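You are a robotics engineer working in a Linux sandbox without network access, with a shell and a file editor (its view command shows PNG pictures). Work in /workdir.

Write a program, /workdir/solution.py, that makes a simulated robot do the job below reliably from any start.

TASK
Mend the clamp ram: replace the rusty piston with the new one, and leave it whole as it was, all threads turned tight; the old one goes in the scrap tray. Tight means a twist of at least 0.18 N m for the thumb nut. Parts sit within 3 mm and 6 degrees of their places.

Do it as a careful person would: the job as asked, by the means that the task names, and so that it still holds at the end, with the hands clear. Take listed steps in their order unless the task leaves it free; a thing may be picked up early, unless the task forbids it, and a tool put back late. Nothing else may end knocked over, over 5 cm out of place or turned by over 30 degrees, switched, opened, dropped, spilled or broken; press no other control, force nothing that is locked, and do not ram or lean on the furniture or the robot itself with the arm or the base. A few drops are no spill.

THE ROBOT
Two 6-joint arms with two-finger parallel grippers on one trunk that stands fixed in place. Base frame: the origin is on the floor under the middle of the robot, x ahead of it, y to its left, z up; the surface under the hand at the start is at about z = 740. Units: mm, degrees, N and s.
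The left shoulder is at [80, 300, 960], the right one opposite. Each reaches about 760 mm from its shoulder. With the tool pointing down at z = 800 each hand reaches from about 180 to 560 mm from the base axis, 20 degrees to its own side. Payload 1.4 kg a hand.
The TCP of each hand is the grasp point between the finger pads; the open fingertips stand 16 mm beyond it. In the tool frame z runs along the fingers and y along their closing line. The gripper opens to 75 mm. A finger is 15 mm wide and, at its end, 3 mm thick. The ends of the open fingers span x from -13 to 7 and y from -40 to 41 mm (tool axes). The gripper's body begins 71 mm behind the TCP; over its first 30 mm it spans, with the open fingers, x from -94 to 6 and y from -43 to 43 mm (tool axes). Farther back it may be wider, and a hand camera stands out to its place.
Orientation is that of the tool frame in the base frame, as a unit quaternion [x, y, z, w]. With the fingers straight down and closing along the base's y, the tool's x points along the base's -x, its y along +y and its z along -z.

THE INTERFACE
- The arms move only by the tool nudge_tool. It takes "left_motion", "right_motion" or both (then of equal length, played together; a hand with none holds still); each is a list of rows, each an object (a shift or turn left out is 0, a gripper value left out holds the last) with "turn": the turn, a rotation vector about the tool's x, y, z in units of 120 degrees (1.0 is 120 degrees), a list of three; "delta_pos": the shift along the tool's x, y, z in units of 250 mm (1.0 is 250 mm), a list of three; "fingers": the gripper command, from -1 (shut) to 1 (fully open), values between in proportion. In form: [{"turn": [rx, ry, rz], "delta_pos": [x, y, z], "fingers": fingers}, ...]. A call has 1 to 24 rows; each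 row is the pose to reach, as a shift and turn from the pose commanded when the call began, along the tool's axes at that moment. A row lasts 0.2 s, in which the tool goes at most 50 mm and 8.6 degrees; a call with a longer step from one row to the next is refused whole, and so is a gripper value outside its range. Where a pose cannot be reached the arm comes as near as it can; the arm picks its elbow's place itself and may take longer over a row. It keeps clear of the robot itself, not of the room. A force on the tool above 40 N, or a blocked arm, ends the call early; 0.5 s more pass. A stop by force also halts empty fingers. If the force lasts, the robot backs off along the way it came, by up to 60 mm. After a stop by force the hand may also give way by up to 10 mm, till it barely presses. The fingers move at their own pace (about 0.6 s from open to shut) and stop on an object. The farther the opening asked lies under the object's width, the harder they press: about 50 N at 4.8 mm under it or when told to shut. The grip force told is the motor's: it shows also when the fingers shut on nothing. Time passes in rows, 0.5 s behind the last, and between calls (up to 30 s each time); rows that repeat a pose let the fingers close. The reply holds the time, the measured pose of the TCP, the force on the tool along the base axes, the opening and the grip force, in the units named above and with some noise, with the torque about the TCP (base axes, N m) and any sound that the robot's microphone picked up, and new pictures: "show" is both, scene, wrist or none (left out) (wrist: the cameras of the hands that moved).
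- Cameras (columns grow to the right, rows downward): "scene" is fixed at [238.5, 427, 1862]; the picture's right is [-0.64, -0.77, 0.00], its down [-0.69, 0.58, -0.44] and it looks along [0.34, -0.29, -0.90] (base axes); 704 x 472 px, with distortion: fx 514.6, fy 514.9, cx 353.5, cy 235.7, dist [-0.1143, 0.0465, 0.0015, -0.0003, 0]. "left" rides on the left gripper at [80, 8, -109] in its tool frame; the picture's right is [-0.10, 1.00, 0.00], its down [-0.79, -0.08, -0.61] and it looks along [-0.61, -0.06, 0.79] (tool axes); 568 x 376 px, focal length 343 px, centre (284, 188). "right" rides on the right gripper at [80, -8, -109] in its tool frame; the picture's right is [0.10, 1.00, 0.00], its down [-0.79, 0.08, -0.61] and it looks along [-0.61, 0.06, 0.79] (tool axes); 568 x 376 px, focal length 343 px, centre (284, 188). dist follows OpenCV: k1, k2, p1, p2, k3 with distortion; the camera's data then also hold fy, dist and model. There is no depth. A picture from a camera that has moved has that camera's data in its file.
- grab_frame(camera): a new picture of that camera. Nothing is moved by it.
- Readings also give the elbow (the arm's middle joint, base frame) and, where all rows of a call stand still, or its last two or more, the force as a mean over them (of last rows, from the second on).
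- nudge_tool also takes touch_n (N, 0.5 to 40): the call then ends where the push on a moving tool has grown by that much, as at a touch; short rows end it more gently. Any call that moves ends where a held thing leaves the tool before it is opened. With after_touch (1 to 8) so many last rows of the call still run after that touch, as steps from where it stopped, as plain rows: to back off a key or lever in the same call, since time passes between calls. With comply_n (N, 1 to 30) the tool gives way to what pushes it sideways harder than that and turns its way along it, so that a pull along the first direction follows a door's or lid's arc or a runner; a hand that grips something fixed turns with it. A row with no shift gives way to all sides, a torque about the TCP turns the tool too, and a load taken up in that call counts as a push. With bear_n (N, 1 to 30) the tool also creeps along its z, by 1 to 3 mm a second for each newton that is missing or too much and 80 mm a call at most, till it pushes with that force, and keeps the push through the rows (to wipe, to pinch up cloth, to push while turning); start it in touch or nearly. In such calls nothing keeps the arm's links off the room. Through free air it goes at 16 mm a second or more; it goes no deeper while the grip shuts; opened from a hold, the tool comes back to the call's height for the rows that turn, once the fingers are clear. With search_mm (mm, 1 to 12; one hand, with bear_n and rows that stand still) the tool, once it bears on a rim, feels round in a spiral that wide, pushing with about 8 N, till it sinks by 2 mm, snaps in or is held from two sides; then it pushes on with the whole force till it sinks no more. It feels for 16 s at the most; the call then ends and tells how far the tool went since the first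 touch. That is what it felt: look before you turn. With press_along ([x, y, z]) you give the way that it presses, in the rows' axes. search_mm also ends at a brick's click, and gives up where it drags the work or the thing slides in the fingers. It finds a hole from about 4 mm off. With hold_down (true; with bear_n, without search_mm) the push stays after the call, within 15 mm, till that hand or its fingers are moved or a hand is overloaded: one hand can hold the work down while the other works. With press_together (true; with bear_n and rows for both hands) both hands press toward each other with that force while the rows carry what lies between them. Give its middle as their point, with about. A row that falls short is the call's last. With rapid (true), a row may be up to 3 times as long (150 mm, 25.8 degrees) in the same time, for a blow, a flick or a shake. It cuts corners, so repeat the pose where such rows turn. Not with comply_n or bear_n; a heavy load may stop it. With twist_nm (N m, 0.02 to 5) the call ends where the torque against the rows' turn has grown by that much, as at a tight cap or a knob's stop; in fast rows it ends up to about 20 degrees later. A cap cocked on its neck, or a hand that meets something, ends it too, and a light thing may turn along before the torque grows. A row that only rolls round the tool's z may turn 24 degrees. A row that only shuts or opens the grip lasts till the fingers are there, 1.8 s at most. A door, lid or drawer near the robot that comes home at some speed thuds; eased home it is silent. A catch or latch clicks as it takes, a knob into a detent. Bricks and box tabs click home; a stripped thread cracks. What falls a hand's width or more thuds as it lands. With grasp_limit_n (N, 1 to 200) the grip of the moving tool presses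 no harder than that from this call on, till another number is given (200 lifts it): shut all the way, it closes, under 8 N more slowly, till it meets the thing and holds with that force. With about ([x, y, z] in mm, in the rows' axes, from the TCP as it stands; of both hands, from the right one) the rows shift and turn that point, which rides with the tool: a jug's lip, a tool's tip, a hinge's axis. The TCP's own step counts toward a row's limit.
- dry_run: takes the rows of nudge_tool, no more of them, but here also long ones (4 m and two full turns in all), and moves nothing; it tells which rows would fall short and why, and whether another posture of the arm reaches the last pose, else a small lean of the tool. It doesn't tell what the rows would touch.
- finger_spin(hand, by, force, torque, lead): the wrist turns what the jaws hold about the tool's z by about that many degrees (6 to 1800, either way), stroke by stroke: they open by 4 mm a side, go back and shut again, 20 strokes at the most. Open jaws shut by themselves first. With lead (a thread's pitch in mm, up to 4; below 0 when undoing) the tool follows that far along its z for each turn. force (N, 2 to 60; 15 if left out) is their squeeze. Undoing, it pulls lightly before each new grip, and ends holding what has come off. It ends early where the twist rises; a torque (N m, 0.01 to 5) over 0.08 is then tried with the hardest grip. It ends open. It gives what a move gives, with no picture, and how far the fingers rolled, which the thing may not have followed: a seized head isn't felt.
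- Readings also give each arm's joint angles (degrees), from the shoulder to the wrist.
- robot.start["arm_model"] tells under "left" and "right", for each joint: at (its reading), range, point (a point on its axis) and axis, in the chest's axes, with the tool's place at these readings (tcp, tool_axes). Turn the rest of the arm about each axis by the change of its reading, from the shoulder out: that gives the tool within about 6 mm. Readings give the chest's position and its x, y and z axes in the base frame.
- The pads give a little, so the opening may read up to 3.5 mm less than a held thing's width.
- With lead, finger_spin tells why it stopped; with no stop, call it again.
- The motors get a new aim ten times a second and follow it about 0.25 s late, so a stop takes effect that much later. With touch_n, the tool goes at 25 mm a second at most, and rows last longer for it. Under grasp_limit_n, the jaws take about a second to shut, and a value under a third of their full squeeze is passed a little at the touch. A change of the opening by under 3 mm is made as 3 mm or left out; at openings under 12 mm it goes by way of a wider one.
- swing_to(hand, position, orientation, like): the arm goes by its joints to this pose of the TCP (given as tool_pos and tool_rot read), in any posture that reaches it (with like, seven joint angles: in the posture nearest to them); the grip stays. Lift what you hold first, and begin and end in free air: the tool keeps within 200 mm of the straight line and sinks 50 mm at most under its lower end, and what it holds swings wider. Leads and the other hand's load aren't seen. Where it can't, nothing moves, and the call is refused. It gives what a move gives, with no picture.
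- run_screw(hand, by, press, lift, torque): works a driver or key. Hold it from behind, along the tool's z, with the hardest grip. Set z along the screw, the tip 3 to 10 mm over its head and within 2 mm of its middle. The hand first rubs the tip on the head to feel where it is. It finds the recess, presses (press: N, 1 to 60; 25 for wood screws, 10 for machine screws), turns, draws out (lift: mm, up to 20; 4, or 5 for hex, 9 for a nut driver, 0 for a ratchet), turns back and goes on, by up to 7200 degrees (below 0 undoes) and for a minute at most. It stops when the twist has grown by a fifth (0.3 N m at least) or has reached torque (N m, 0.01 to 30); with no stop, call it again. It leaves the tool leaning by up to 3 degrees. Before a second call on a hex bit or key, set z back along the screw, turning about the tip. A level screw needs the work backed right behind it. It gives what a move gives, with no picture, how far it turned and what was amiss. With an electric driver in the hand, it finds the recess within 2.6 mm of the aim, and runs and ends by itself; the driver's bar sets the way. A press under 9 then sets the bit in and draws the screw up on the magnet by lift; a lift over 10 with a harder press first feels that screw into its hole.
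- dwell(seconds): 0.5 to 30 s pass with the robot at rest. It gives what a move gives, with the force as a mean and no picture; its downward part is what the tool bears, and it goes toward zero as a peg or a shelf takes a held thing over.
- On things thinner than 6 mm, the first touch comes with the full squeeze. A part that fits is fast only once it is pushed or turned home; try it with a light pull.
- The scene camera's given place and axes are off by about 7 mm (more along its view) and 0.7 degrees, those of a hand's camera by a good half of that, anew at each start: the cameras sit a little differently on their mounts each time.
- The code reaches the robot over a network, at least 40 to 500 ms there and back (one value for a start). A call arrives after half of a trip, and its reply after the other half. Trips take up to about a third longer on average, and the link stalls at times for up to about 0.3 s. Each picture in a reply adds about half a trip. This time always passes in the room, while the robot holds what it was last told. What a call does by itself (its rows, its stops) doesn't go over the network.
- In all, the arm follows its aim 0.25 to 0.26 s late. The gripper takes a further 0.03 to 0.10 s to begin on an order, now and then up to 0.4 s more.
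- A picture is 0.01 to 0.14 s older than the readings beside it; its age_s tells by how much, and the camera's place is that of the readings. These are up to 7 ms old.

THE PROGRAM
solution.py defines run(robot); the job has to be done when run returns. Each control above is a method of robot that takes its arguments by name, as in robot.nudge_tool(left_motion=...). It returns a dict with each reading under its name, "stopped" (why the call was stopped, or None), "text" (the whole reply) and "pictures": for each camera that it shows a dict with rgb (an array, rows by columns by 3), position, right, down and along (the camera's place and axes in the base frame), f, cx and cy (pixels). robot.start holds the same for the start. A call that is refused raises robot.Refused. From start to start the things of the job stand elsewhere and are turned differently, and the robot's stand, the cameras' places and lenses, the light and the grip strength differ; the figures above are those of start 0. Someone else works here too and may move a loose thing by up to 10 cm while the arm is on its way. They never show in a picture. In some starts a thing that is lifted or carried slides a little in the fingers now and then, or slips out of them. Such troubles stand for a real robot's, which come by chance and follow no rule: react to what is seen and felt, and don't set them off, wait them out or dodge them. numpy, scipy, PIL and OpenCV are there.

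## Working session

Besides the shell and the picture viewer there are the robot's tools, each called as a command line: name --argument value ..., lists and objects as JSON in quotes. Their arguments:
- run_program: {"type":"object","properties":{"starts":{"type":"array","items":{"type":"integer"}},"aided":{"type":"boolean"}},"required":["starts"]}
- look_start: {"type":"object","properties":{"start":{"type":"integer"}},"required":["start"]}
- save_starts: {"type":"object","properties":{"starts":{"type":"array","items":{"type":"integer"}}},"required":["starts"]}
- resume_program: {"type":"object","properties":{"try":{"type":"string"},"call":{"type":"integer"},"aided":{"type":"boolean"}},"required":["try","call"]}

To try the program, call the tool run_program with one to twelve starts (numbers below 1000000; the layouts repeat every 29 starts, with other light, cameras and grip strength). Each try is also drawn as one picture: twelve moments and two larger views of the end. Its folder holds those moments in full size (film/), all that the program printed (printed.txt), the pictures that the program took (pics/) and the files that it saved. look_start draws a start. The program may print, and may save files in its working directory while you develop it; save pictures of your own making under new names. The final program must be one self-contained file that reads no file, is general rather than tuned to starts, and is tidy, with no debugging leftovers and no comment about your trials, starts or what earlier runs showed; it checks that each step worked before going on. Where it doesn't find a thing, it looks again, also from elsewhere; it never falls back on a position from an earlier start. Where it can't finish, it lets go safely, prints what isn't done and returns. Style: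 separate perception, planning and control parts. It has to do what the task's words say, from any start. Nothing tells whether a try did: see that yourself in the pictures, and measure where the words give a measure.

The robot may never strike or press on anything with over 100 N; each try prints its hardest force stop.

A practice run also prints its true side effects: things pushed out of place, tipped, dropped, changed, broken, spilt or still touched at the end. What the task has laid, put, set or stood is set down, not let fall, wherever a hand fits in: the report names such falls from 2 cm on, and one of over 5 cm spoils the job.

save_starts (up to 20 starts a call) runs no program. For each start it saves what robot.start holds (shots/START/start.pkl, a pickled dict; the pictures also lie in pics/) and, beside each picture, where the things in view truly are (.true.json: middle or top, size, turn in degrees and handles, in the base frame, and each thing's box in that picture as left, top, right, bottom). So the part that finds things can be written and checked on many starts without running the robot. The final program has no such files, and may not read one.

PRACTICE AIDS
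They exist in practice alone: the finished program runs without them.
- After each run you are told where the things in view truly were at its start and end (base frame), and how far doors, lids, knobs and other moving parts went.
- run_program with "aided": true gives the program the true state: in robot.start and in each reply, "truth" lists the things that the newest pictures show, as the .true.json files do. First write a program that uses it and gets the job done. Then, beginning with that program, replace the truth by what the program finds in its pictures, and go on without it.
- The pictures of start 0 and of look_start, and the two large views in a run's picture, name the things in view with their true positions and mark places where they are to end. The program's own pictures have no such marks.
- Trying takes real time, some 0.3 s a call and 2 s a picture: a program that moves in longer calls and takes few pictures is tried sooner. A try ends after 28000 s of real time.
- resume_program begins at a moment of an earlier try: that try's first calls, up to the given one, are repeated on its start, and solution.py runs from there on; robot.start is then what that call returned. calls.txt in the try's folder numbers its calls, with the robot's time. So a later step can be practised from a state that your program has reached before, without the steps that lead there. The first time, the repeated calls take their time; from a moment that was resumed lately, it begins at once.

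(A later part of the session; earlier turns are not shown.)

run_program --starts '[161,200,201,202,203,204,205,206,207,208,209,210]'

```text
start 161: the program ran to its end; ended at 532 s after 243 calls; force stops 2, the hardest at 40 N; side effects: none; picture: runs/044_start161/film.png
truly, at the start (base frame, mm): new piston middle [466.0, 274.0, 816.0], turned -130.0 degrees; ram head middle [485.0, 110.0, 852.0], turned -90.0 degrees; rubber pad middle [485.0, 110.0, 908.0], turned -90.0 degrees; thumb nut middle [485.0, 155.0, 871.0], turned -90.0 degrees; thumb nut middle [485.0, 65.0, 871.0], turned -90.0 degrees; rusty piston middle [485.0, 110.0, 846.0], turned -90.0 degrees; ram scrap top [535.0, -190.0, 756.0], turned -90.0 degrees; scrap tray middle [535.0, -190.0, 767.0], turned -90.0 degrees; ram barrel middle [485.0, 110.0, 815.0], turned -90.0 degrees; ram kit board middle [555.0, 110.0, 752.0], turned -90.0 degrees
truly, at the end (base frame, mm): new piston middle [467.0, 273.0, 816.0], turned -130.0 degrees; ram head middle [487.0, 108.0, 852.0], turned -90.0 degrees; rubber pad middle [472.0, 355.0, 764.0], turned -60.0 degrees; thumb nut middle [559.0, 241.0, 760.0], turned 60.0 degrees; thumb nut middle [487.0, 63.0, 877.0], turned 52.0 degrees; rusty piston middle [487.0, 108.0, 846.0], turned -97.0 degrees; ram scrap top [536.0, -191.0, 756.0], turned -90.0 degrees; scrap tray middle [536.0, -191.0, 767.0], turned -90.0 degrees; ram barrel middle [487.0, 108.0, 815.0], turned -90.0 degrees; ram kit board middle [556.0, 109.0, 752.0], turned -90.0 degrees
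Setback: the left arm was stopped (stopped in row 14 (left hand): the force on the tool passed its limit at 40 N (the readings are from after the stop); the commanded pose is now the measured one)
Setback: the right thumb nut does not come off
Setback: the fingers missed the right thumb nut
Setback: the fingers missed the right thumb nut
Setback: the fingers missed the right thumb nut
Setback: the right thumb nut does not come off
Setback: the left arm was stopped (stopped in row 3 (left hand): the force on the tool passed its limit at 40 N (the readings are from after the stop); the commanded pose is now the measured one)
Not done: take off the right thumb nut; take off the ram head; put the rusty piston in the scrap tray; fit the new piston; fit the ram head; screw on the left thumb nut; screw on the right thumb nut;

start 200: the program ran to its end; ended at 1195 s after 528 calls; force stops 0; side effects: none; picture: runs/044_start200/film.png
truly, at the start (base frame, mm): new piston middle [500.0, 293.0, 816.0], turned -50.0 degrees; ram head middle [335.0, 110.0, 852.0], turned -90.0 degrees; rubber pad middle [335.0, 110.0, 908.0], turned -90.0 degrees; thumb nut middle [335.0, 155.0, 871.0], turned -90.0 degrees; thumb nut middle [335.0, 65.0, 871.0], turned -90.0 degrees; rusty piston middle [335.0, 110.0, 846.0], turned -90.0 degrees; ram scrap top [385.0, -190.0, 756.0], turned -90.0 degrees; scrap tray middle [385.0, -190.0, 767.0], turned -90.0 degrees; ram barrel middle [335.0, 110.0, 815.0], turned -90.0 degrees; ram kit board middle [405.0, 110.0, 752.0], turned -90.0 degrees; ram leaflet middle [684.0, 449.0, 873.0], turned -91.0 degrees
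truly, at the end (base frame, mm): new piston middle [336.0, 110.0, 846.0], turned -80.0 degrees; ram head middle [336.0, 110.0, 853.0], turned -90.0 degrees; rubber pad middle [336.0, 110.0, 908.0], turned -106.0 degrees; thumb nut middle [336.0, 155.0, 872.0], turned -89.0 degrees; thumb nut middle [335.0, 65.0, 871.0], turned 99.0 degrees; rusty piston middle [386.0, -190.0, 820.0], turned -143.0 degrees; ram scrap top [385.0, -190.0, 756.0], turned -90.0 degrees; scrap tray middle [385.0, -190.0, 767.0], turned -90.0 degrees; ram barrel middle [336.0, 110.0, 815.0], turned -90.0 degrees; ram kit board middle [405.0, 110.0, 752.0], turned -90.0 degrees; ram leaflet middle [684.0, 449.0, 873.0], turned -91.0 degrees
Setback: the ram head has slid in the fingers
The ram is mended.

start 201: the program ran to its end; ended at 1186 s after 500 calls; force stops 0; side effects: none; picture: runs/044_start201/film.png
truly, at the start (base frame, mm): new piston middle [362.0, 275.0, 816.0], turned 140.0 degrees; ram head middle [385.0, 110.0, 852.0], turned -90.0 degrees; rubber pad middle [385.0, 110.0, 908.0], turned -90.0 degrees; thumb nut middle [385.0, 155.0, 871.0], turned -90.0 degrees; thumb nut middle [385.0, 65.0, 871.0], turned -90.0 degrees; ram scrap top [435.0, -190.0, 756.0], turned -90.0 degrees; scrap tray middle [435.0, -190.0, 767.0], turned -90.0 degrees; ram barrel middle [385.0, 110.0, 815.0], turned -90.0 degrees; ram kit board middle [455.0, 110.0, 752.0], turned -90.0 degrees; ram leaflet middle [733.0, 399.0, 873.0], turned -87.0 degrees
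truly, at the end (base frame, mm): new piston middle [385.0, 109.0, 846.0], turned 109.0 degrees; ram head middle [385.0, 110.0, 852.0], turned -90.0 degrees; rubber pad middle [385.0, 109.0, 908.0], turned -26.0 degrees; thumb nut middle [385.0, 155.0, 871.0], turned 108.0 degrees; thumb nut middle [385.0, 65.0, 871.0], turned -59.0 degrees; rusty piston middle [439.0, -186.0, 820.0], turned -120.0 degrees; ram scrap top [435.0, -190.0, 756.0], turned -90.0 degrees; scrap tray middle [435.0, -190.0, 767.0], turned -90.0 degrees; ram barrel middle [385.0, 110.0, 815.0], turned -90.0 degrees; ram kit board middle [455.0, 110.0, 752.0], turned -90.0 degrees
The ram is mended.

start 202: the program ran to its end; ended at 1055 s after 550 calls; force stops 0; side effects: none; picture: runs/044_start202/film.png
truly, at the start (base frame, mm): new piston middle [513.0, 375.0, 816.0], turned -143.0 degrees; ram head middle [385.0, 110.0, 852.0], turned -90.0 degrees; rubber pad middle [385.0, 110.0, 908.0], turned -90.0 degrees; thumb nut middle [385.0, 155.0, 871.0], turned -90.0 degrees; thumb nut middle [385.0, 65.0, 871.0], turned -90.0 degrees; rusty piston middle [385.0, 110.0, 846.0], turned -90.0 degrees; ram scrap top [435.0, -190.0, 756.0], turned -90.0 degrees; scrap tray middle [435.0, -190.0, 767.0], turned -90.0 degrees; ram barrel middle [385.0, 110.0, 815.0], turned -90.0 degrees; ram kit board middle [455.0, 110.0, 752.0], turned -90.0 degrees; ram leaflet middle [745.0, 387.0, 873.0], turned -89.0 degrees
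truly, at the end (base frame, mm): new piston middle [386.0, 110.0, 846.0], turned 171.0 degrees; ram head middle [386.0, 110.0, 853.0], turned -90.0 degrees; rubber pad middle [386.0, 109.0, 908.0], turned -147.0 degrees; thumb nut middle [386.0, 155.0, 872.0], turned 97.0 degrees; thumb nut middle [385.0, 65.0, 871.0], turned -71.0 degrees; rusty piston middle [440.0, -186.0, 820.0], turned -135.0 degrees; ram scrap top [435.0, -190.0, 756.0], turned -90.0 degrees; scrap tray middle [435.0, -190.0, 767.0], turned -90.0 degrees; ram barrel middle [385.0, 110.0, 815.0], turned -90.0 degrees; ram kit board middle [455.0, 110.0, 752.0], turned -90.0 degrees
The ram is mended.

start 203: the program ran to its end; ended at 1069 s after 552 calls; force stops 0; side effects: none; picture: runs/044_start203/film.png
truly, at the start (base frame, mm): new piston middle [613.0, 127.0, 816.0], turned 170.0 degrees; ram head middle [485.0, 110.0, 852.0], turned -90.0 degrees; rubber pad middle [485.0, 110.0, 908.0], turned -90.0 degrees; thumb nut middle [485.0, 155.0, 871.0], turned -90.0 degrees; thumb nut middle [485.0, 65.0, 871.0], turned -90.0 degrees; rusty piston middle [485.0, 110.0, 846.0], turned -90.0 degrees; ram scrap top [535.0, -190.0, 756.0], turned -90.0 degrees; scrap tray middle [535.0, -190.0, 767.0], turned -90.0 degrees; ram barrel middle [485.0, 110.0, 815.0], turned -90.0 degrees; ram kit board middle [555.0, 110.0, 752.0], turned -90.0 degrees
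truly, at the end (base frame, mm): new piston middle [485.0, 110.0, 846.0], turned 178.0 degrees; ram head middle [485.0, 110.0, 852.0], turned -91.0 degrees; rubber pad middle [485.0, 110.0, 908.0], turned -90.0 degrees; thumb nut middle [485.0, 155.0, 872.0], turned 161.0 degrees; thumb nut middle [485.0, 65.0, 871.0], turned -23.0 degrees; rusty piston middle [543.0, -186.0, 820.0], turned -120.0 degrees; ram scrap top [535.0, -190.0, 756.0], turned -90.0 degrees; scrap tray middle [535.0, -190.0, 767.0], turned -90.0 degrees; ram barrel middle [485.0, 110.0, 815.0], turned -90.0 degrees; ram kit board middle [555.0, 110.0, 752.0], turned -90.0 degrees
The ram is mended.

start 204: the program ran to its end; ended at 1166 s after 594 calls; force stops 0; side effects: none; picture: runs/044_start204/film.png
truly, at the start (base frame, mm): new piston middle [331.0, 247.0, 816.0], turned -20.0 degrees; ram head middle [335.0, 110.0, 852.0], turned -90.0 degrees; rubber pad middle [335.0, 110.0, 908.0], turned -90.0 degrees; thumb nut middle [335.0, 155.0, 871.0], turned -90.0 degrees; thumb nut middle [335.0, 65.0, 871.0], turned -90.0 degrees; ram scrap top [385.0, -190.0, 756.0], turned -90.0 degrees; scrap tray middle [385.0, -190.0, 767.0], turned -90.0 degrees; ram barrel middle [335.0, 110.0, 815.0], turned -90.0 degrees; ram kit board middle [405.0, 110.0, 752.0], turned -90.0 degrees; ram leaflet middle [695.0, 352.0, 873.0], turned -85.0 degrees
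truly, at the end (base frame, mm): new piston middle [336.0, 110.0, 846.0], turned -47.0 degrees; ram head middle [336.0, 110.0, 853.0], turned -90.0 degrees; rubber pad middle [336.0, 110.0, 908.0], turned -134.0 degrees; thumb nut middle [335.0, 155.0, 872.0], turned -11.0 degrees; thumb nut middle [335.0, 65.0, 871.0], turned 93.0 degrees; rusty piston middle [384.0, -189.0, 820.0], turned -135.0 degrees; ram scrap top [385.0, -190.0, 756.0], turned -90.0 degrees; scrap tray middle [385.0, -190.0, 767.0], turned -90.0 degrees; ram barrel middle [335.0, 110.0, 815.0], turned -90.0 degrees; ram kit board middle [405.0, 110.0, 752.0], turned -90.0 degrees; ram leaflet middle [695.0, 352.0, 873.0], turned -85.0 degrees
The ram is mended.

start 205: the program ran to its end; ended at 1123 s after 515 calls; force stops 0; side effects: none; picture: runs/044_start205/film.png
truly, at the start (base frame, mm): new piston middle [381.0, 267.0, 816.0], turned 61.0 degrees; ram head middle [385.0, 110.0, 852.0], turned -90.0 degrees; rubber pad middle [385.0, 110.0, 908.0], turned -90.0 degrees; thumb nut middle [385.0, 155.0, 871.0], turned -90.0 degrees; thumb nut middle [385.0, 65.0, 871.0], turned -90.0 degrees; ram scrap top [435.0, -190.0, 756.0], turned -90.0 degrees; scrap tray middle [435.0, -190.0, 767.0], turned -90.0 degrees; ram barrel middle [385.0, 110.0, 815.0], turned -90.0 degrees; ram kit board middle [455.0, 110.0, 752.0], turned -90.0 degrees; ram leaflet middle [738.0, 479.0, 873.0], turned -85.0 degrees
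truly, at the end (base frame, mm): new piston middle [385.0, 109.0, 846.0], turned -58.0 degrees; ram head middle [386.0, 110.0, 852.0], turned -90.0 degrees; rubber pad middle [385.0, 109.0, 908.0], turned -105.0 degrees; thumb nut middle [385.0, 155.0, 872.0], turned 39.0 degrees; thumb nut middle [385.0, 65.0, 871.0], turned -56.0 degrees; rusty piston middle [437.0, -188.0, 820.0], turned -136.0 degrees; ram scrap top [435.0, -190.0, 756.0], turned -90.0 degrees; scrap tray middle [435.0, -190.0, 767.0], turned -90.0 degrees; ram barrel middle [385.0, 110.0, 815.0], turned -90.0 degrees; ram kit board middle [455.0, 110.0, 752.0], turned -90.0 degrees
The ram is mended.

start 206: the program ran to its end; ended at 423 s after 144 calls; force stops 0; side effects: none; picture: runs/044_start206/film.png
truly, at the start (base frame, mm): new piston middle [464.0, 341.0, 816.0], turned 48.0 degrees; ram head middle [435.0, 110.0, 852.0], turned -90.0 degrees; rubber pad middle [435.0, 110.0, 908.0], turned -90.0 degrees; thumb nut middle [435.0, 155.0, 871.0], turned -90.0 degrees; thumb nut middle [435.0, 65.0, 871.0], turned -90.0 degrees; rusty piston middle [435.0, 110.0, 846.0], turned -90.0 degrees; ram scrap top [485.0, -190.0, 756.0], turned -90.0 degrees; scrap tray middle [485.0, -190.0, 767.0], turned -90.0 degrees; ram barrel middle [435.0, 110.0, 815.0], turned -90.0 degrees; ram kit board middle [505.0, 110.0, 752.0], turned -90.0 degrees; ram leaflet middle [793.0, 430.0, 873.0], turned -88.0 degrees
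truly, at the end (base frame, mm): new piston middle [464.0, 341.0, 816.0], turned 48.0 degrees; ram head middle [435.0, 110.0, 852.0], turned -90.0 degrees; thumb nut middle [435.0, 155.0, 871.0], turned -90.0 degrees; ram scrap top [485.0, -190.0, 756.0], turned -90.0 degrees; scrap tray middle [485.0, -190.0, 767.0], turned -90.0 degrees; ram barrel middle [435.0, 110.0, 815.0], turned -90.0 degrees; ram kit board middle [505.0, 110.0, 752.0], turned -90.0 degrees
Setback: the ram was not found
Setback: the ram was not found
Setback: the ram was not found
Setback: the ram was not found
Setback: the ram was not found
Setback: the ram was not found
Setback: the ram was not found
Not done: find the ram; find the scrap tray; find the new piston; take off the rubber pad; take off the left thumb nut; take off the right thumb nut; take off the ram head; put the rusty piston in the

start 207: the program ran to its end; ended at 1081 s after 521 calls; force stops 0; side effects: none; picture: runs/044_start207/film.png
truly, at the start (base frame, mm): new piston middle [446.0, 345.0, 816.0], turned -125.0 degrees; ram head middle [435.0, 110.0, 852.0], turned -90.0 degrees; rubber pad middle [435.0, 110.0, 908.0], turned -90.0 degrees; thumb nut middle [435.0, 155.0, 871.0], turned -90.0 degrees; thumb nut middle [435.0, 65.0, 871.0], turned -90.0 degrees; ram scrap top [485.0, -190.0, 756.0], turned -90.0 degrees; scrap tray middle [485.0, -190.0, 767.0], turned -90.0 degrees; ram barrel middle [435.0, 110.0, 815.0], turned -90.0 degrees; ram kit board middle [505.0, 110.0, 752.0], turned -90.0 degrees; ram leaflet middle [797.0, 449.0, 873.0], turned -88.0 degrees
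truly, at the end (base frame, mm): new piston middle [435.0, 109.0, 846.0], turned -174.0 degrees; ram head middle [435.0, 110.0, 853.0], turned -91.0 degrees; rubber pad middle [436.0, 110.0, 908.0], turned -166.0 degrees; thumb nut middle [435.0, 155.0, 872.0], turned -129.0 degrees; thumb nut middle [435.0, 65.0, 871.0], turned 123.0 degrees; rusty piston middle [493.0, -187.0, 820.0], turned -121.0 degrees; ram scrap top [485.0, -190.0, 756.0], turned -90.0 degrees; scrap tray middle [485.0, -190.0, 767.0], turned -90.0 degrees; ram barrel middle [435.0, 110.0, 815.0], turned -90.0 degrees; ram kit board middle [505.0, 110.0, 752.0], turned -90.0 degrees
The ram is mended.

start 208: the program ran to its end; ended at 1068 s after 509 calls; force stops 0; side effects: none; picture: runs/044_start208/film.png
truly, at the start (base frame, mm): new piston middle [456.0, 311.0, 816.0], turned -132.0 degrees; ram head middle [335.0, 110.0, 852.0], turned -90.0 degrees; rubber pad middle [335.0, 110.0, 908.0], turned -90.0 degrees; thumb nut middle [335.0, 155.0, 871.0], turned -90.0 degrees; thumb nut middle [335.0, 65.0, 871.0], turned -90.0 degrees; ram scrap top [385.0, -190.0, 756.0], turned -90.0 degrees; scrap tray middle [385.0, -190.0, 767.0], turned -90.0 degrees; ram barrel middle [335.0, 110.0, 815.0], turned -90.0 degrees; ram kit board middle [405.0, 110.0, 752.0], turned -90.0 degrees; ram leaflet middle [707.0, 456.0, 873.0], turned -90.0 degrees
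truly, at the end (base frame, mm): new piston middle [335.0, 110.0, 846.0], turned -162.0 degrees; ram head middle [335.0, 110.0, 852.0], turned -90.0 degrees; rubber pad middle [334.0, 110.0, 908.0], turned -75.0 degrees; thumb nut middle [335.0, 155.0, 872.0], turned -118.0 degrees; thumb nut middle [335.0, 65.0, 871.0], turned 94.0 degrees; rusty piston middle [386.0, -189.0, 820.0], turned -140.0 degrees; ram scrap top [385.0, -190.0, 756.0], turned -90.0 degrees; scrap tray middle [385.0, -190.0, 767.0], turned -90.0 degrees; ram barrel middle [335.0, 110.0, 815.0], turned -90.0 degrees; ram kit board middle [405.0, 110.0, 752.0], turned -90.0 degrees; ram leaflet middle [707.0, 456.0, 873.0], turned -90.0 degrees
The ram is mended.

start 209: the program ran to its end; ended at 1215 s after 576 calls; force stops 0; side effects: none; picture: runs/044_start209/film.png
truly, at the start (base frame, mm): new piston middle [531.0, 249.0, 816.0], turned -172.0 degrees; ram head middle [485.0, 110.0, 852.0], turned -90.0 degrees; rubber pad middle [485.0, 110.0, 908.0], turned -90.0 degrees; thumb nut middle [485.0, 155.0, 871.0], turned -90.0 degrees; thumb nut middle [485.0, 65.0, 871.0], turned -90.0 degrees; rusty piston middle [485.0, 110.0, 846.0], turned -90.0 degrees; ram scrap top [535.0, -190.0, 756.0], turned -90.0 degrees; scrap tray middle [535.0, -190.0, 767.0], turned -90.0 degrees; ram barrel middle [485.0, 110.0, 815.0], turned -90.0 degrees; ram kit board middle [555.0, 110.0, 752.0], turned -90.0 degrees
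truly, at the end (base frame, mm): new piston middle [485.0, 110.0, 846.0], turned 156.0 degrees; ram head middle [485.0, 110.0, 853.0], turned -91.0 degrees; rubber pad middle [485.0, 109.0, 908.0], turned -64.0 degrees; thumb nut middle [485.0, 155.0, 872.0], turned -26.0 degrees; thumb nut middle [485.0, 65.0, 871.0], turned -29.0 degrees; rusty piston middle [539.0, -187.0, 820.0], turned -120.0 degrees; ram scrap top [535.0, -190.0, 756.0], turned -90.0 degrees; ram barrel middle [485.0, 110.0, 815.0], turned -90.0 degrees; scrap tray middle [535.0, -190.0, 767.0], turned -90.0 degrees; ram kit board middle [555.0, 110.0, 752.0], turned -90.0 degrees
Setback: no hand can get at the left thumb nut
The ram is mended.

start 210: the program ran to its end; ended at 1039 s after 516 calls; force stops 0; side effects: none; picture: runs/044_start210/film.png
truly, at the start (base frame, mm): new piston middle [445.0, 220.0, 816.0], turned 91.0 degrees; ram head middle [435.0, 10.0, 852.0], turned -90.0 degrees; rubber pad middle [435.0, 10.0, 908.0], turned -90.0 degrees; thumb nut middle [435.0, 55.0, 871.0], turned -90.0 degrees; thumb nut middle [435.0, -35.0, 871.0], turned -90.0 degrees; ram scrap top [485.0, -290.0, 756.0], turned -90.0 degrees; scrap tray middle [485.0, -290.0, 767.0], turned -90.0 degrees; ram barrel middle [435.0, 10.0, 815.0], turned -90.0 degrees; ram kit board middle [505.0, 10.0, 752.0], turned -90.0 degrees; ram leaflet middle [800.0, 362.0, 873.0], turned -95.0 degrees
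truly, at the end (base frame, mm): new piston middle [435.0, 9.0, 846.0], turned 74.0 degrees; ram head middle [434.0, 10.0, 852.0], turned -90.0 degrees; rubber pad middle [435.0, 9.0, 908.0], turned -89.0 degrees; thumb nut middle [435.0, 55.0, 871.0], turned -78.0 degrees; thumb nut middle [435.0, -35.0, 871.0], turned -38.0 degrees; rusty piston middle [484.0, -290.0, 820.0], turned -116.0 degrees; ram scrap top [485.0, -290.0, 756.0], turned -90.0 degrees; scrap tray middle [485.0, -290.0, 767.0], turned -90.0 degrees
The ram is mended.
```

```bash
cd /workdir/runs; grep -av " sag " 044_start206/log.txt | head -60 | cut -c1-170; ls 044_start206/pics | head
```

```text
[1] 0.8 l restart 0   p [393.3 299.3 136. ] F [-0.5 -0.4  0.4] Tz 0.04 w 75.1 0.1  
[2] 1.8 r restart 0   p [ 394.3 -299.7  132.1] F [-0.4  0.3 -0.4] Tz 0.03 w 75.1 0.1  
[3] 5.1 r nudge 13   p [ 309.2 -369.3  258.5] F [ 1.6 -0.7  1.1] Tz 0.0 w 75.1 0.2  
[4] 8.5 l nudge 13   p [311.1 369.7 257.3] F [ 2.4 -0.1  0.7] Tz 0.04 w 75.1 0.1  
ram [626. 364. 752.] -60.0
[6] 15.1 r nudge 24   p [  89.5 -256.3  197.1] F [ 2.7 -6.4 -0.8] Tz 0.05 w 75.1 0.0  
[7] 16.0 r nudge 1   p [  90.9 -256.   197.4] F [ 3.2 -7.  -1.7] Tz 0.05 w 75.1 0.0  
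[8]   fit ram 0.22 88 [1.72 3.61 4.44 0.7  0.48 0.33]
[9] 25.2 r nudge 24   p [ 479.3 -644.7  254.5] F [0.6 1.8 1.7] Tz -0.02 w 75.1 0.0  
[10] 26.1 r nudge 1   p [ 478.7 -643.3  254.3] F [2.2 2.6 1.2] Tz -0.03 w 75.1 0.0  
ram [634. 596. 752.] -80.0
[11] 28.1 r nudge 3   p [ 893.2 -486.6  255.9] F [-1.2 -3.5 -2.7] Tz 0.02 w 75.1 0.2  
ram [378. 424. 752.] 60.0
[12] 34.0 r nudge 24   p [-190.   -29.5  170.9] F [-13.8  -1.9  -2.3] Tz -0.03 w 75.1 0.0  
[13] 35.6 r nudge 4   p [-185.4  -19.2  170.3] F [-0.9 -0.8  0.8] Tz 0.0 w 75.1 0.0  
[14]   fit ram 0.09 39 [4.1  7.88 5.63 1.06 1.8  2.  ]
[15] 41.9 r nudge 11   p [-216.1  -98.3  174.3] F [ 5.9 -0.  -0.2] Tz -0.05 w 75.1 0.1  
[16]   fit ram 0.03 17 [ 9.93 11.35  7.49  0.99  2.    2.61]
[17] 48.6 r nudge 11   p [-186.7  -20.2  172.2] F [-3.9 -0.8  0.6] Tz 0.07 w 75.1 0.0  
[18]   fit ram 0.09 42 [4.16 6.78 5.03 0.94 1.59 1.77]
[19] 54.9 r nudge 10   p [-167.9  -18.5  155.3] F [1.8 0.2 0. ] Tz 0.01 w 75.1 0.1  
[20]   fit ram 0.07 36 [2.15 2.66 1.61 0.33 0.47 0.87]
[21] 60.6 r nudge 14   p [-229.9   68.4  176.4] F [-5.4 -5.1 -4.5] Tz 0.0 w 74.8 0.1  {'right hand out of reach, approached as far as the arm can': 'row 8 (row 8: the arm
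[22] 61.5 r restart 0   p [-228.7   66.9  176.3] F [6.2 1.9 2.5] Tz 0.0 w 75.1 0.1  
[23] 67.1 r nudge 24   p [-698.6 -349.8  256.3] F [ 1.7 -2.9  1. ] Tz -0.06 w 75.1 0.1  
[24] 68.8 r nudge 5   p [-720.8 -337.5  255.1] F [ 2.  -2.7  0.7] Tz -0.04 w 75.1 0.1  
Setback: the ram was not found
ram [626. 364. 752.] -60.0
[26] 75.5 r nudge 24   p [  91.4 -258.4  198.5] F [ 2.6 -8.1 -2.7] Tz 0.0 w 75.1 0.1  
[27] 76.4 r nudge 1   p [  92.8 -258.1  198.7] F [ 3.2 -7.7 -1.6] Tz -0.02 w 75.1 0.1  
[28]   fit ram 0.22 91 [1.81 3.11 3.75 0.6  0.43 0.33]
[29] 85.5 r nudge 24   p [ 479.5 -641.5  258.4] F [3.6 3.  3.6] Tz 0.02 w 75.1 0.1  
[30] 86.4 r nudge 1   p [ 478.8 -639.9  258.1] F [1.9 0.9 1.7] Tz -0.02 w 75.1 0.1  
ram [634. 596. 752.] -80.0
[31] 88.3 r nudge 3   p [ 893.6 -485.7  257.5] F [0.3 1.3 1.2] Tz 0.03 w 75.1 0.0  
ram [378. 424. 752.] 60.0
[32] 94.0 r nudge 24   p [-190.3  -35.8  166.1] F [-5.6 -0.8 -0.9] Tz 0.01 w 75.1 0.1  
[33] 95.5 r nudge 4   p [-188.7  -23.7  165.6] F [-7.8 -1.1 -1.3] Tz -0.03 w 75.1 0.1  
[34]   fit ram 0.07 37 [5.43 5.38 2.78 0.75 1.22 1.72]
[35] 102.1 r nudge 11   p [-212.5  -95.2  170.9] F [ 2.5  0.3 -1.5] Tz -0.05 w 75.1 0.0  
[36]   fit ram 0.05 26 [11.18 10.81 11.44  0.82  2.89  2.83]
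[37] 108.7 r nudge 11   p [-186.9  -20.5  175.5] F [-2.3 -1.1  0.8] Tz 0.04 w 75.1 0.0  
[38]   fit ram 0.1 40 [4.34 6.66 5.43 0.96 1.73 1.73]
[39] 115.1 r nudge 10   p [-166.9  -19.7  160.8] F [ 4.5  0.3 -0.1] Tz 0.04 w 75.1 0.0  
[40]   fit ram 0.07 36 [2.21 2.76 1.59 0.33 0.43 0.95]
[41] 120.5 r nudge 14   p [-228.1   68.2  174.5] F [10.9  2.7  0.4] Tz 0.06 w 74.8 0.1  {'right hand out of reach, approached as far as the arm can': 'row 7 (row 7: the a
[42] 121.4 r restart 0   p [-226.9   66.6  172.8] F [11.4  3.6  3.6] Tz -0.03 w 74.8 0.2  
[43] 127.0 r nudge 24   p [-681.5 -352.9  255.6] F [ 0.4 -0.6 -0.9] Tz 0.0 w 75.1 0.0  
[44] 128.9 r nudge 6   p [-720.4 -336.4  253.5] F [ 1.1 -3.7  1.9] Tz -0.02 w 75.1 0.0  
Setback: the ram was not found
ram [626. 364. 752.] -60.0
[46] 135.4 r nudge 24   p [  91.  -257.4  197.6] F [ 0.8 -1.6  1.1] Tz 0.04 w 75.1 0.0  
[47] 136.3 r nudge 1   p [  92.2 -257.1  197.7] F [ 0.1 -1.2 -0.1] Tz 0.0 w 75.1 0.1  
[48]   fit ram 0.22 88 [1.83 3.33 4.04 0.62 0.48 0.33]
[49] 145.3 r nudge 24   p [ 480.3 -641.8  259.1] F [2.2 2.1 1.5] Tz -0.03 w 75.1 0.1  
[50] 146.2 r nudge 1   p [ 479.8 -640.5  258.9] F [1.1 2.1 1.4] Tz -0.02 w 75.1 0.1  
ram [634. 596. 752.] -80.0
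[51] 148.2 r nudge 3   p [ 894.3 -487.   258.8] F [1.7 2.5 1.7] Tz -0.01 w 75.1 0.1  
ram [378. 424. 752.] 60.0
[52] 153.8 r nudge 24   p [-191.5  -32.3  165.2] F [-8.4 -0.9 -0.9] Tz 0.0 w 75.1 0.1  
000_left.json
000_left.png
000_right.json
000_right.png
000_scene.json
000_scene.png
006_scene.json
006_scene.png
010_right.json
010_right.png
```

```bash
cd /workdir/runs; grep -av " sag \|fit left thumb\|fit right thumb" 044_start161/log.txt | awk '/DONE take off the left/{p=1} p' | head -75 | cut -c1-190
```

```text
DONE take off the left thumb nut 249.4 76.5
CHECKPOINT 10 call 99
[100] 255.3 l nudge 21  39.4 p [ -1.2 -44.6 166.1] F [ 7.4 -5.3  2.6] Tz -0.06 w 39.2 0.1  
[101]   fit ram 0.8 197 [0.22 0.11 0.23 0.1  0.18 0.14]
   sight left [ 0.75  1.8  -0.26 -0.05 -0.29 -0.35] 
      settle [-4.29 -2.54 -0.06  0.06  0.9   0.53]
[102] 256.5 l nudge 1   p [ -4.7 -41.6 164.7] F [ 2.1 -1.3 -0.8] Tz -0.05 w 39.2 0.2  
      settle [ 1.   -1.23  0.81 -0.07  0.02 -0.25]
[103] 258.5 l nudge 7   p [ -4.1 -43.7 135. ] F [-3.1  3.  -0.6] Tz 0.02 w 39.2 0.0  
[104]   fit ram 0.74 251 [0.12 0.06 0.12 0.07 0.11 0.1 ]
   sight left [0.28 0.41 0.33 0.26 0.42 0.08] 
      settle [ 0.13  0.3  -4.26  0.24  0.13 -0.06]
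[105] 259.7 l nudge 1   p [ -4.  -43.5 134.4] F [-7.9  4.8  0.2] Tz -0.01 w 39.2 0.0  
      settle [ 0.44  0.67 -2.48  0.21  0.14 -0.05]
[106] 260.5 l nudge 1   p [ -4.4 -42.2 133.4] F [-2.3  1.   0.1] Tz 0.07 w 39.2 0.0  
      settle [ 1.32  0.44 -1.49  0.04 -0.08  0.61]
[107] 262.8 l nudge 8 {'rapid': True} 36.4 p [  3.4 -42.1 130.6] F [-10.8   5.5  -2.1] Tz -0.02 w 36.2 0.0  
[108] 266.1 l nudge 14 {'rapid': True} 0 p [ -1.9 -51.2 131.8] F [-4.   2.7  0.1] Tz -0.03 w 23.8 54.2  
[109] 269.3 l nudge 13 {'rapid': True} 36.4 p [  3.4 -42.6 131.3] F [-11.2   5.6  -2.3] Tz 0.08 w 36.8 0.0  
[110] 272.7 l nudge 14 {'rapid': True} 0 p [ -1.  -52.7 133.1] F [ 8.1 -6.3  3.9] Tz -0.07 w 23.8 53.6  
[111] 275.9 l nudge 13 {'rapid': True} 36.4 p [  2.4 -42.9 133.1] F [-8.5  4.9 -1.4] Tz 0.06 w 36.7 0.0  
[112] 279.3 l nudge 14 {'rapid': True} 0 p [ -2.  -50.1 133.5] F [-9.   6.1  0.8] Tz -0.04 w 24.2 53.6  
[113] 282.4 l nudge 13 {'rapid': True} 36.4 p [  2.1 -41.5 132.5] F [-4.6  2.2 -1. ] Tz 0.05 w 36.2 0.0  
[114] 285.8 l nudge 14 {'rapid': True} 0 p [ -1.5 -50.4 133.5] F [-7.8  4.7 -1.9] Tz -0.03 w 24.1 54.0  
[115] 289.0 l nudge 13 {'rapid': True} 36.4 p [  5.8 -44.2 134.4] F [-11.4   6.3  -1.1] Tz 0.04 w 36.1 0.1  
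[116] 292.4 l nudge 14 {'rapid': True} 0 p [ -1.6 -52.9 135.1] F [-7.3  4.7  0.2] Tz -0.08 w 23.8 54.4  
[117] 295.5 l nudge 13 {'rapid': True} 36.4 p [  5.  -44.5 135.1] F [-10.6   5.1  -2.2] Tz 0.04 w 36.7 0.0  
[118] 298.9 l nudge 14 {'rapid': True} 0 p [ -1.7 -52.9 135.9] F [-1.4  0.2  0.3] Tz -0.03 w 23.8 53.4  
[119] 302.2 l nudge 13 {'rapid': True} 36.4 p [  7.2 -44.  135.4] F [-11.2   4.8  -3. ] Tz 0.08 w 36.7 0.0  
[120] 305.6 l nudge 14 {'rapid': True} 0 p [ -1.9 -53.4 135.5] F [-6.6  3.5 -0.5] Tz -0.04 w 23.8 53.9  
[121] 308.8 l nudge 13 {'rapid': True} 36.4 p [  3.3 -42.1 133.7] F [-8.8  5.1 -2.7] Tz 0.06 w 36.8 0.2  
[122] 312.1 l nudge 14 {'rapid': True} 0 p [ -1.5 -51.4 134.5] F [-7.1  3.9  0.3] Tz -0.01 w 23.8 54.1  
[123] 315.3 l nudge 13 {'rapid': True} 36.4 p [  3.4 -42.8 136.7] F [-12.1   4.4  -2.8] Tz 0.07 w 36.8 0.0  
[124] 318.7 l nudge 14 {'rapid': True} 0 p [ -1.9 -52.9 138.3] F [-7.   5.1  0. ] Tz -0.08 w 23.8 53.5  
[125] 321.9 l nudge 13 {'rapid': True} 36.4 p [  6.6 -43.  135.6] F [ 0.3 -0.5 -1.7] Tz 0.05 w 36.7 0.0  
[126] 325.3 l nudge 14 {'rapid': True} 0 p [ -2.6 -54.3 136.1] F [-7.3  4.8  0. ] Tz -0.05 w 23.8 54.0  
[127] 328.5 l nudge 13 {'rapid': True} 36.4 p [  8.7 -41.9 137.7] F [-12.7   6.8  -4.7] Tz 0.1 w 36.8 0.0  
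[128] 332.0 l nudge 14 {'rapid': True} 0 p [-15.8 -42.6 142.2] F [-1.7  1.  -0.1] Tz -0.07 w 0.0 0.0 stopped in row 14 (left hand): the force on the tool passed its limit at 40 N (the readin
[129] 332.8 l restart 0   p [-17.6 -42.8 142.4] F [-2.6  2.3 -2. ] Tz -0.0 w 0.0 0.1  {'stops so far': '1, the hardest at 40 N'}
Setback: the left arm was stopped (stopped in row 14 (left hand): the force on the tool passed its limit at 40 N (the readings are from after the stop); the commanded pose is now the measure
[130] 333.6 l restart 0   p [-17.6 -43.  142.6] F [-1.5  1.6 -1.6] Tz -0.03 w 0.0 0.1  {'stops so far': '1, the hardest at 40 N'}
[131] 339.6 l nudge 24  39.4 p [-11.7 -38.7 168.7] F [ 7.7 -5.1  1.8] Tz 0.07 w 39.0 0.0  {'stops so far': '1, the hardest at 40 N'}
[132] 340.8 l nudge 3  39.4 p [-11.9 -39.1 164.5] F [ 4.8 -2.8  0.6] Tz 0.03 w 39.0 0.1  {'stops so far': '1, the hardest at 40 N'}
[133]   fit ram 0.76 249 [0.17 0.11 0.18 0.09 0.1  0.12]
   sight left [ 0.06  0.43 -0.16 -0.14  0.1   1.32] 
      settle [ 8.39 -4.83  0.21 -1.2  -2.77 -0.87]
[134] 342.2 l nudge 1   p [ -4.9 -41.6 164.7] F [-6.5  3.2 -4.1] Tz 0.06 w 39.0 0.1  {'stops so far': '1, the hardest at 40 N'}
      settle [ 1.64 -1.14 -0.21 -0.14 -0.88 -0.58]
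[135] 344.0 l nudge 6   p [ -2.7 -44.9 139.4] F [ 4.6 -3.2  1. ] Tz -0.02 w 39.0 0.1  {'stops so far': '1, the hardest at 40 N'}
[136]   fit ram 0.73 234 [0.12 0.07 0.13 0.08 0.13 0.11]
   sight left [0.06 0.26 0.29 0.01 0.05 0.65] 
      settle [-2.08 -0.23 -1.57  0.5   0.46 -0.6 ]
[137] 345.2 l nudge 1   p [ -4.  -42.3 138.7] F [-4.1  3.3 -0.8] Tz 0.05 w 39.0 0.0  {'stops so far': '1, the hardest at 40 N'}
      settle [ 0.25 -0.47 -1.02  0.16  0.06 -0.05]
[138] 347.4 l nudge 8 {'rapid': True} 36.4 p [  6.6 -45.1 139.7] F [-12.6   7.   -2.9] Tz -0.03 w 36.2 2.0  {'stops so far': '1, the hardest at 40 N'}
[139] 350.8 l nudge 14 {'rapid': True} 0 p [ -1.7 -53.5 139. ] F [ 5.5 -3.8  2.7] Tz -0.08 w 23.8 54.2  {'stops so far': '1, the hardest at 40 N'}
[140] 354.2 l nudge 13 {'rapid': True} 36.4 p [  7.4 -45.9 139.6] F [-13.4   7.1  -3.8] Tz -0.0 w 36.8 1.0  {'stops so far': '1, the hardest at 40 N'}
[141] 357.5 l nudge 14 {'rapid': True} 0 p [ -2.5 -55.1 139.4] F [ 4.2 -2.9  0.5] Tz -0.01 w 23.9 54.0  {'stops so far': '1, the hardest at 40 N'}
[142] 360.8 l nudge 13 {'rapid': True} 36.4 p [  6.3 -43.  138.6] F [-11.1   6.8  -3.5] Tz 0.05 w 37.0 0.0  {'stops so far': '1, the hardest at 40 N'}
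PICK right thumb nut left -60.0 8.0 tilt 0.0
[143] 366.1 l nudge 22  47.4 p [-10.5 -38.2 164.7] F [ 4.7 -3.1  1.3] Tz -0.02 w 47.9 0.1  {'stops so far': '1, the hardest at 40 N'}
[144]   fit ram 0.72 176 [0.2  0.25 0.41 0.1  0.14 0.17]
   sight left [-1.55  2.27  0.43  0.17 -0.08  0.21] 
      settle [ 9.82 -7.93  0.12 -1.39 -2.47  0.53]
[145] 367.4 l nudge 2   p [ -3.4 -41.2 163.1] F [ 2.3 -0.7  0. ] Tz -0.05 w 47.9 0.0  {'stops so far': '1, the hardest at 40 N'}
      settle [ 1.89 -1.19  0.47 -0.22 -0.36 -0.22]
[146] 369.2 l nudge 6   p [ -1.4 -42.  136.4] F [ 7.4 -3.4  0.8] Tz 0.0 w 47.9 0.1  {'stops so far': '1, the hardest at 40 N'}
[147]   fit ram 0.72 175 [0.12 0.23 0.31 0.09 0.12 0.14]
   sight left [0.84 0.01 0.37 0.03 0.33 0.21] 
      settle [-0.93 -0.46  2.16 -0.19 -0.41 -0.2 ]
[148] 370.4 l nudge 1   p [ -3.9 -40.6 140.2] F [-3.3  1.4 -2.2] Tz 0.03 w 47.9 0.1  {'stops so far': '1, the hardest at 40 N'}
      settle [ 2.08 -1.76 -1.77 -0.23 -0.61 -0.22]
[149] 371.2 l nudge 1   p [ -0.2 -42.6 140.5] F [-5.9  3.5 -1.9] Tz -0.01 w 47.9 0.0  {'stops so far': '1, the hardest at 40 N'}
      settle [-1.17  0.19 -2.23  0.2   0.14 -0.21]
[150] 372.0 l nudge 1   p [  1.1 -43.6 140.6] F [-0.6  0.3  1.2] Tz 0.0 w 47.9 0.0  {'stops so far': '1, the hardest at 40 N'}
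```

```bash
cd /workdir/dev; python3 ov.py 044_start161 2 3 154,60,414,280 104 133 136 147 147r 101r; cp /tmp/a.png /tmp/b.png; grep -av " sag \|fit left thumb\|fit right thumb" ../runs/044_start161/log.txt | sed -n '/^\[151\]/,/^\[175\]/p' | cut -c1-150 | sed "s/{'stops so.*//"
```

```text
[151] 372.7 l nudge 1   p [  0.3 -43.4 138.7] F [0.  0.9 0.2] Tz 0.01 w 47.9 0.0  
      settle [-1.97  1.18 -0.9   0.27  0.29 -0.44]
[152] 373.9 l nudge 2  0 p [ -1.1 -43.5 139.3] F [-2.7  2.7 -0. ] Tz -0.02 w 23.8 53.9  
[153] 375.4 l nudge 5   p [ -0.9 -43.4 140.3] F [-7.6  3.9 -5.8] Tz -0.01 w 23.8 53.8  
[154] 378.4 l nudge 12   p [  0.2 -42.6 141.2] F [ 1.5 -1.4 -3.1] Tz -0.04 w 23.8 54.0  
[155] 381.6 l nudge 12   p [ -0.3 -42.8 140.7] F [10.  -6.2 -1.5] Tz -0.02 w 23.8 54.3  
   lift lag [  0.05   1.68 -11.56   0.55   1.06   0.05] drift [-0.36 -0.15  1.66  0.62  0.88 -0.4 ]
[156] 383.1 l nudge 5   p [ -1.2 -43.7 139.4] F [11.1 -6.2  5.5] Tz -0.1 w 23.8 53.9  
Setback: the right thumb nut does not come off
[157] 383.9 l restart 0   p [ -1.9 -43.9 138.6] F [-4.4  2.2 -2.6] Tz 0.02 w 23.8 54.5  
[158] 385.1 l nudge 2  37.8 p [ -1.9 -44.2 138.8] F [ 0.   0.4 -0.8] Tz -0.01 w 37.7 0.0  
[159] 389.1 l nudge 14  39.4 p [ -3.6 -43.2 166.4] F [ 5.9 -3.7  1.7] Tz -0.05 w 37.7 0.0  
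[160]   fit ram 0.8 204 [0.19 0.1  0.19 0.09 0.17 0.13]
   sight left [-0.2   0.01 -0.02 -0.16  0.07 -0.06] 
      settle [ 0.56  0.65  0.03  0.28 -0.73  0.38]
[161] 391.2 l nudge 6   p [ -2.8 -43.7 138.3] F [ 4.9 -3.   1.6] Tz -0.08 w 37.7 0.1  
[162]   fit ram 0.75 250 [0.13 0.06 0.13 0.07 0.11 0.11]
   sight left [-0.58 -0.77 -0.12  0.01 -0.15 -0.08] 
      settle [-1.72 -0.58 -0.12 -0.1   0.13 -0.  ]
[163] 392.4 l nudge 1   p [ -4.9 -41.8 137.9] F [ 3.4 -1.7  0.2] Tz -0.04 w 37.7 0.0  
      settle [ 0.95 -1.38  0.09 -0.16 -0.42 -0.26]
[164] 393.1 l nudge 1   p [ -3.2 -42.9 137.4] F [ 1.7 -1.9  0. ] Tz 0.01 w 37.7 0.1  
      settle [-0.09 -0.17  0.6   0.06 -0.01 -0.18]
[165] 395.5 l nudge 8 {'rapid': True} 36.4 p [  6.4 -43.8 139.5] F [-17.1   9.2  -4.8] Tz -0.05 w 38.2 3.2  
[166] 398.9 l nudge 14 {'rapid': True} 0 p [ -2.1 -54.2 138.1] F [-6.4  4.   1.2] Tz -0.05 w 23.9 53.7  
[167] 402.1 l nudge 13 {'rapid': True} 36.4 p [  7.5 -44.1 136.3] F [-15.3   8.6  -5. ] Tz 0.01 w 36.2 1.4  
[168] 404.6 l nudge 14 {'rapid': True} 0 p [-19.9 -22.9 137.8] F [-0.9  0.5 -0.8] Tz 0.03 w 0.0 40.9 stopped in row 8 (left hand): the held thing left
[169] 405.4 l restart 0   p [-26.1 -19.2 140.1] F [-7.4  5.1 -1.7] Tz -0.01 w 0.0 41.0  
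Setback: the fingers missed the right thumb nut
[170] 406.2 l restart 0   p [-25.2 -17.5 140.7] F [-1.7  0.9 -0.3] Tz 0.03 w 0.0 40.8  
[171] 407.3 l nudge 2  14.0 p [-25.3 -17.7 140.8] F [-2.4  2.4 -0.8] Tz -0.02 w 14.0 0.1  
[172] 410.1 l nudge 11   p [-82.    1.6 249.8] F [ 3.8 -1.6  1. ] Tz -0.04 w 14.0 0.1  
[173]   fit ram 0.7 367 [0.5  0.41 0.39 0.1  0.11 0.11]
   sight left [ 0.25  1.04  0.59  0.11  0.07 -0.36] 
   LEVEL right thumb nut 5.77
[174] 414.2 l nudge 11  39.4 p [ -4.7 -42.7 170.3] F [-5.1  3.3 -1.5] Tz -0.01 w 39.0 0.0  
[175]   fit ram 0.78 195 [0.21 0.11 0.21 0.09 0.16 0.12]
```

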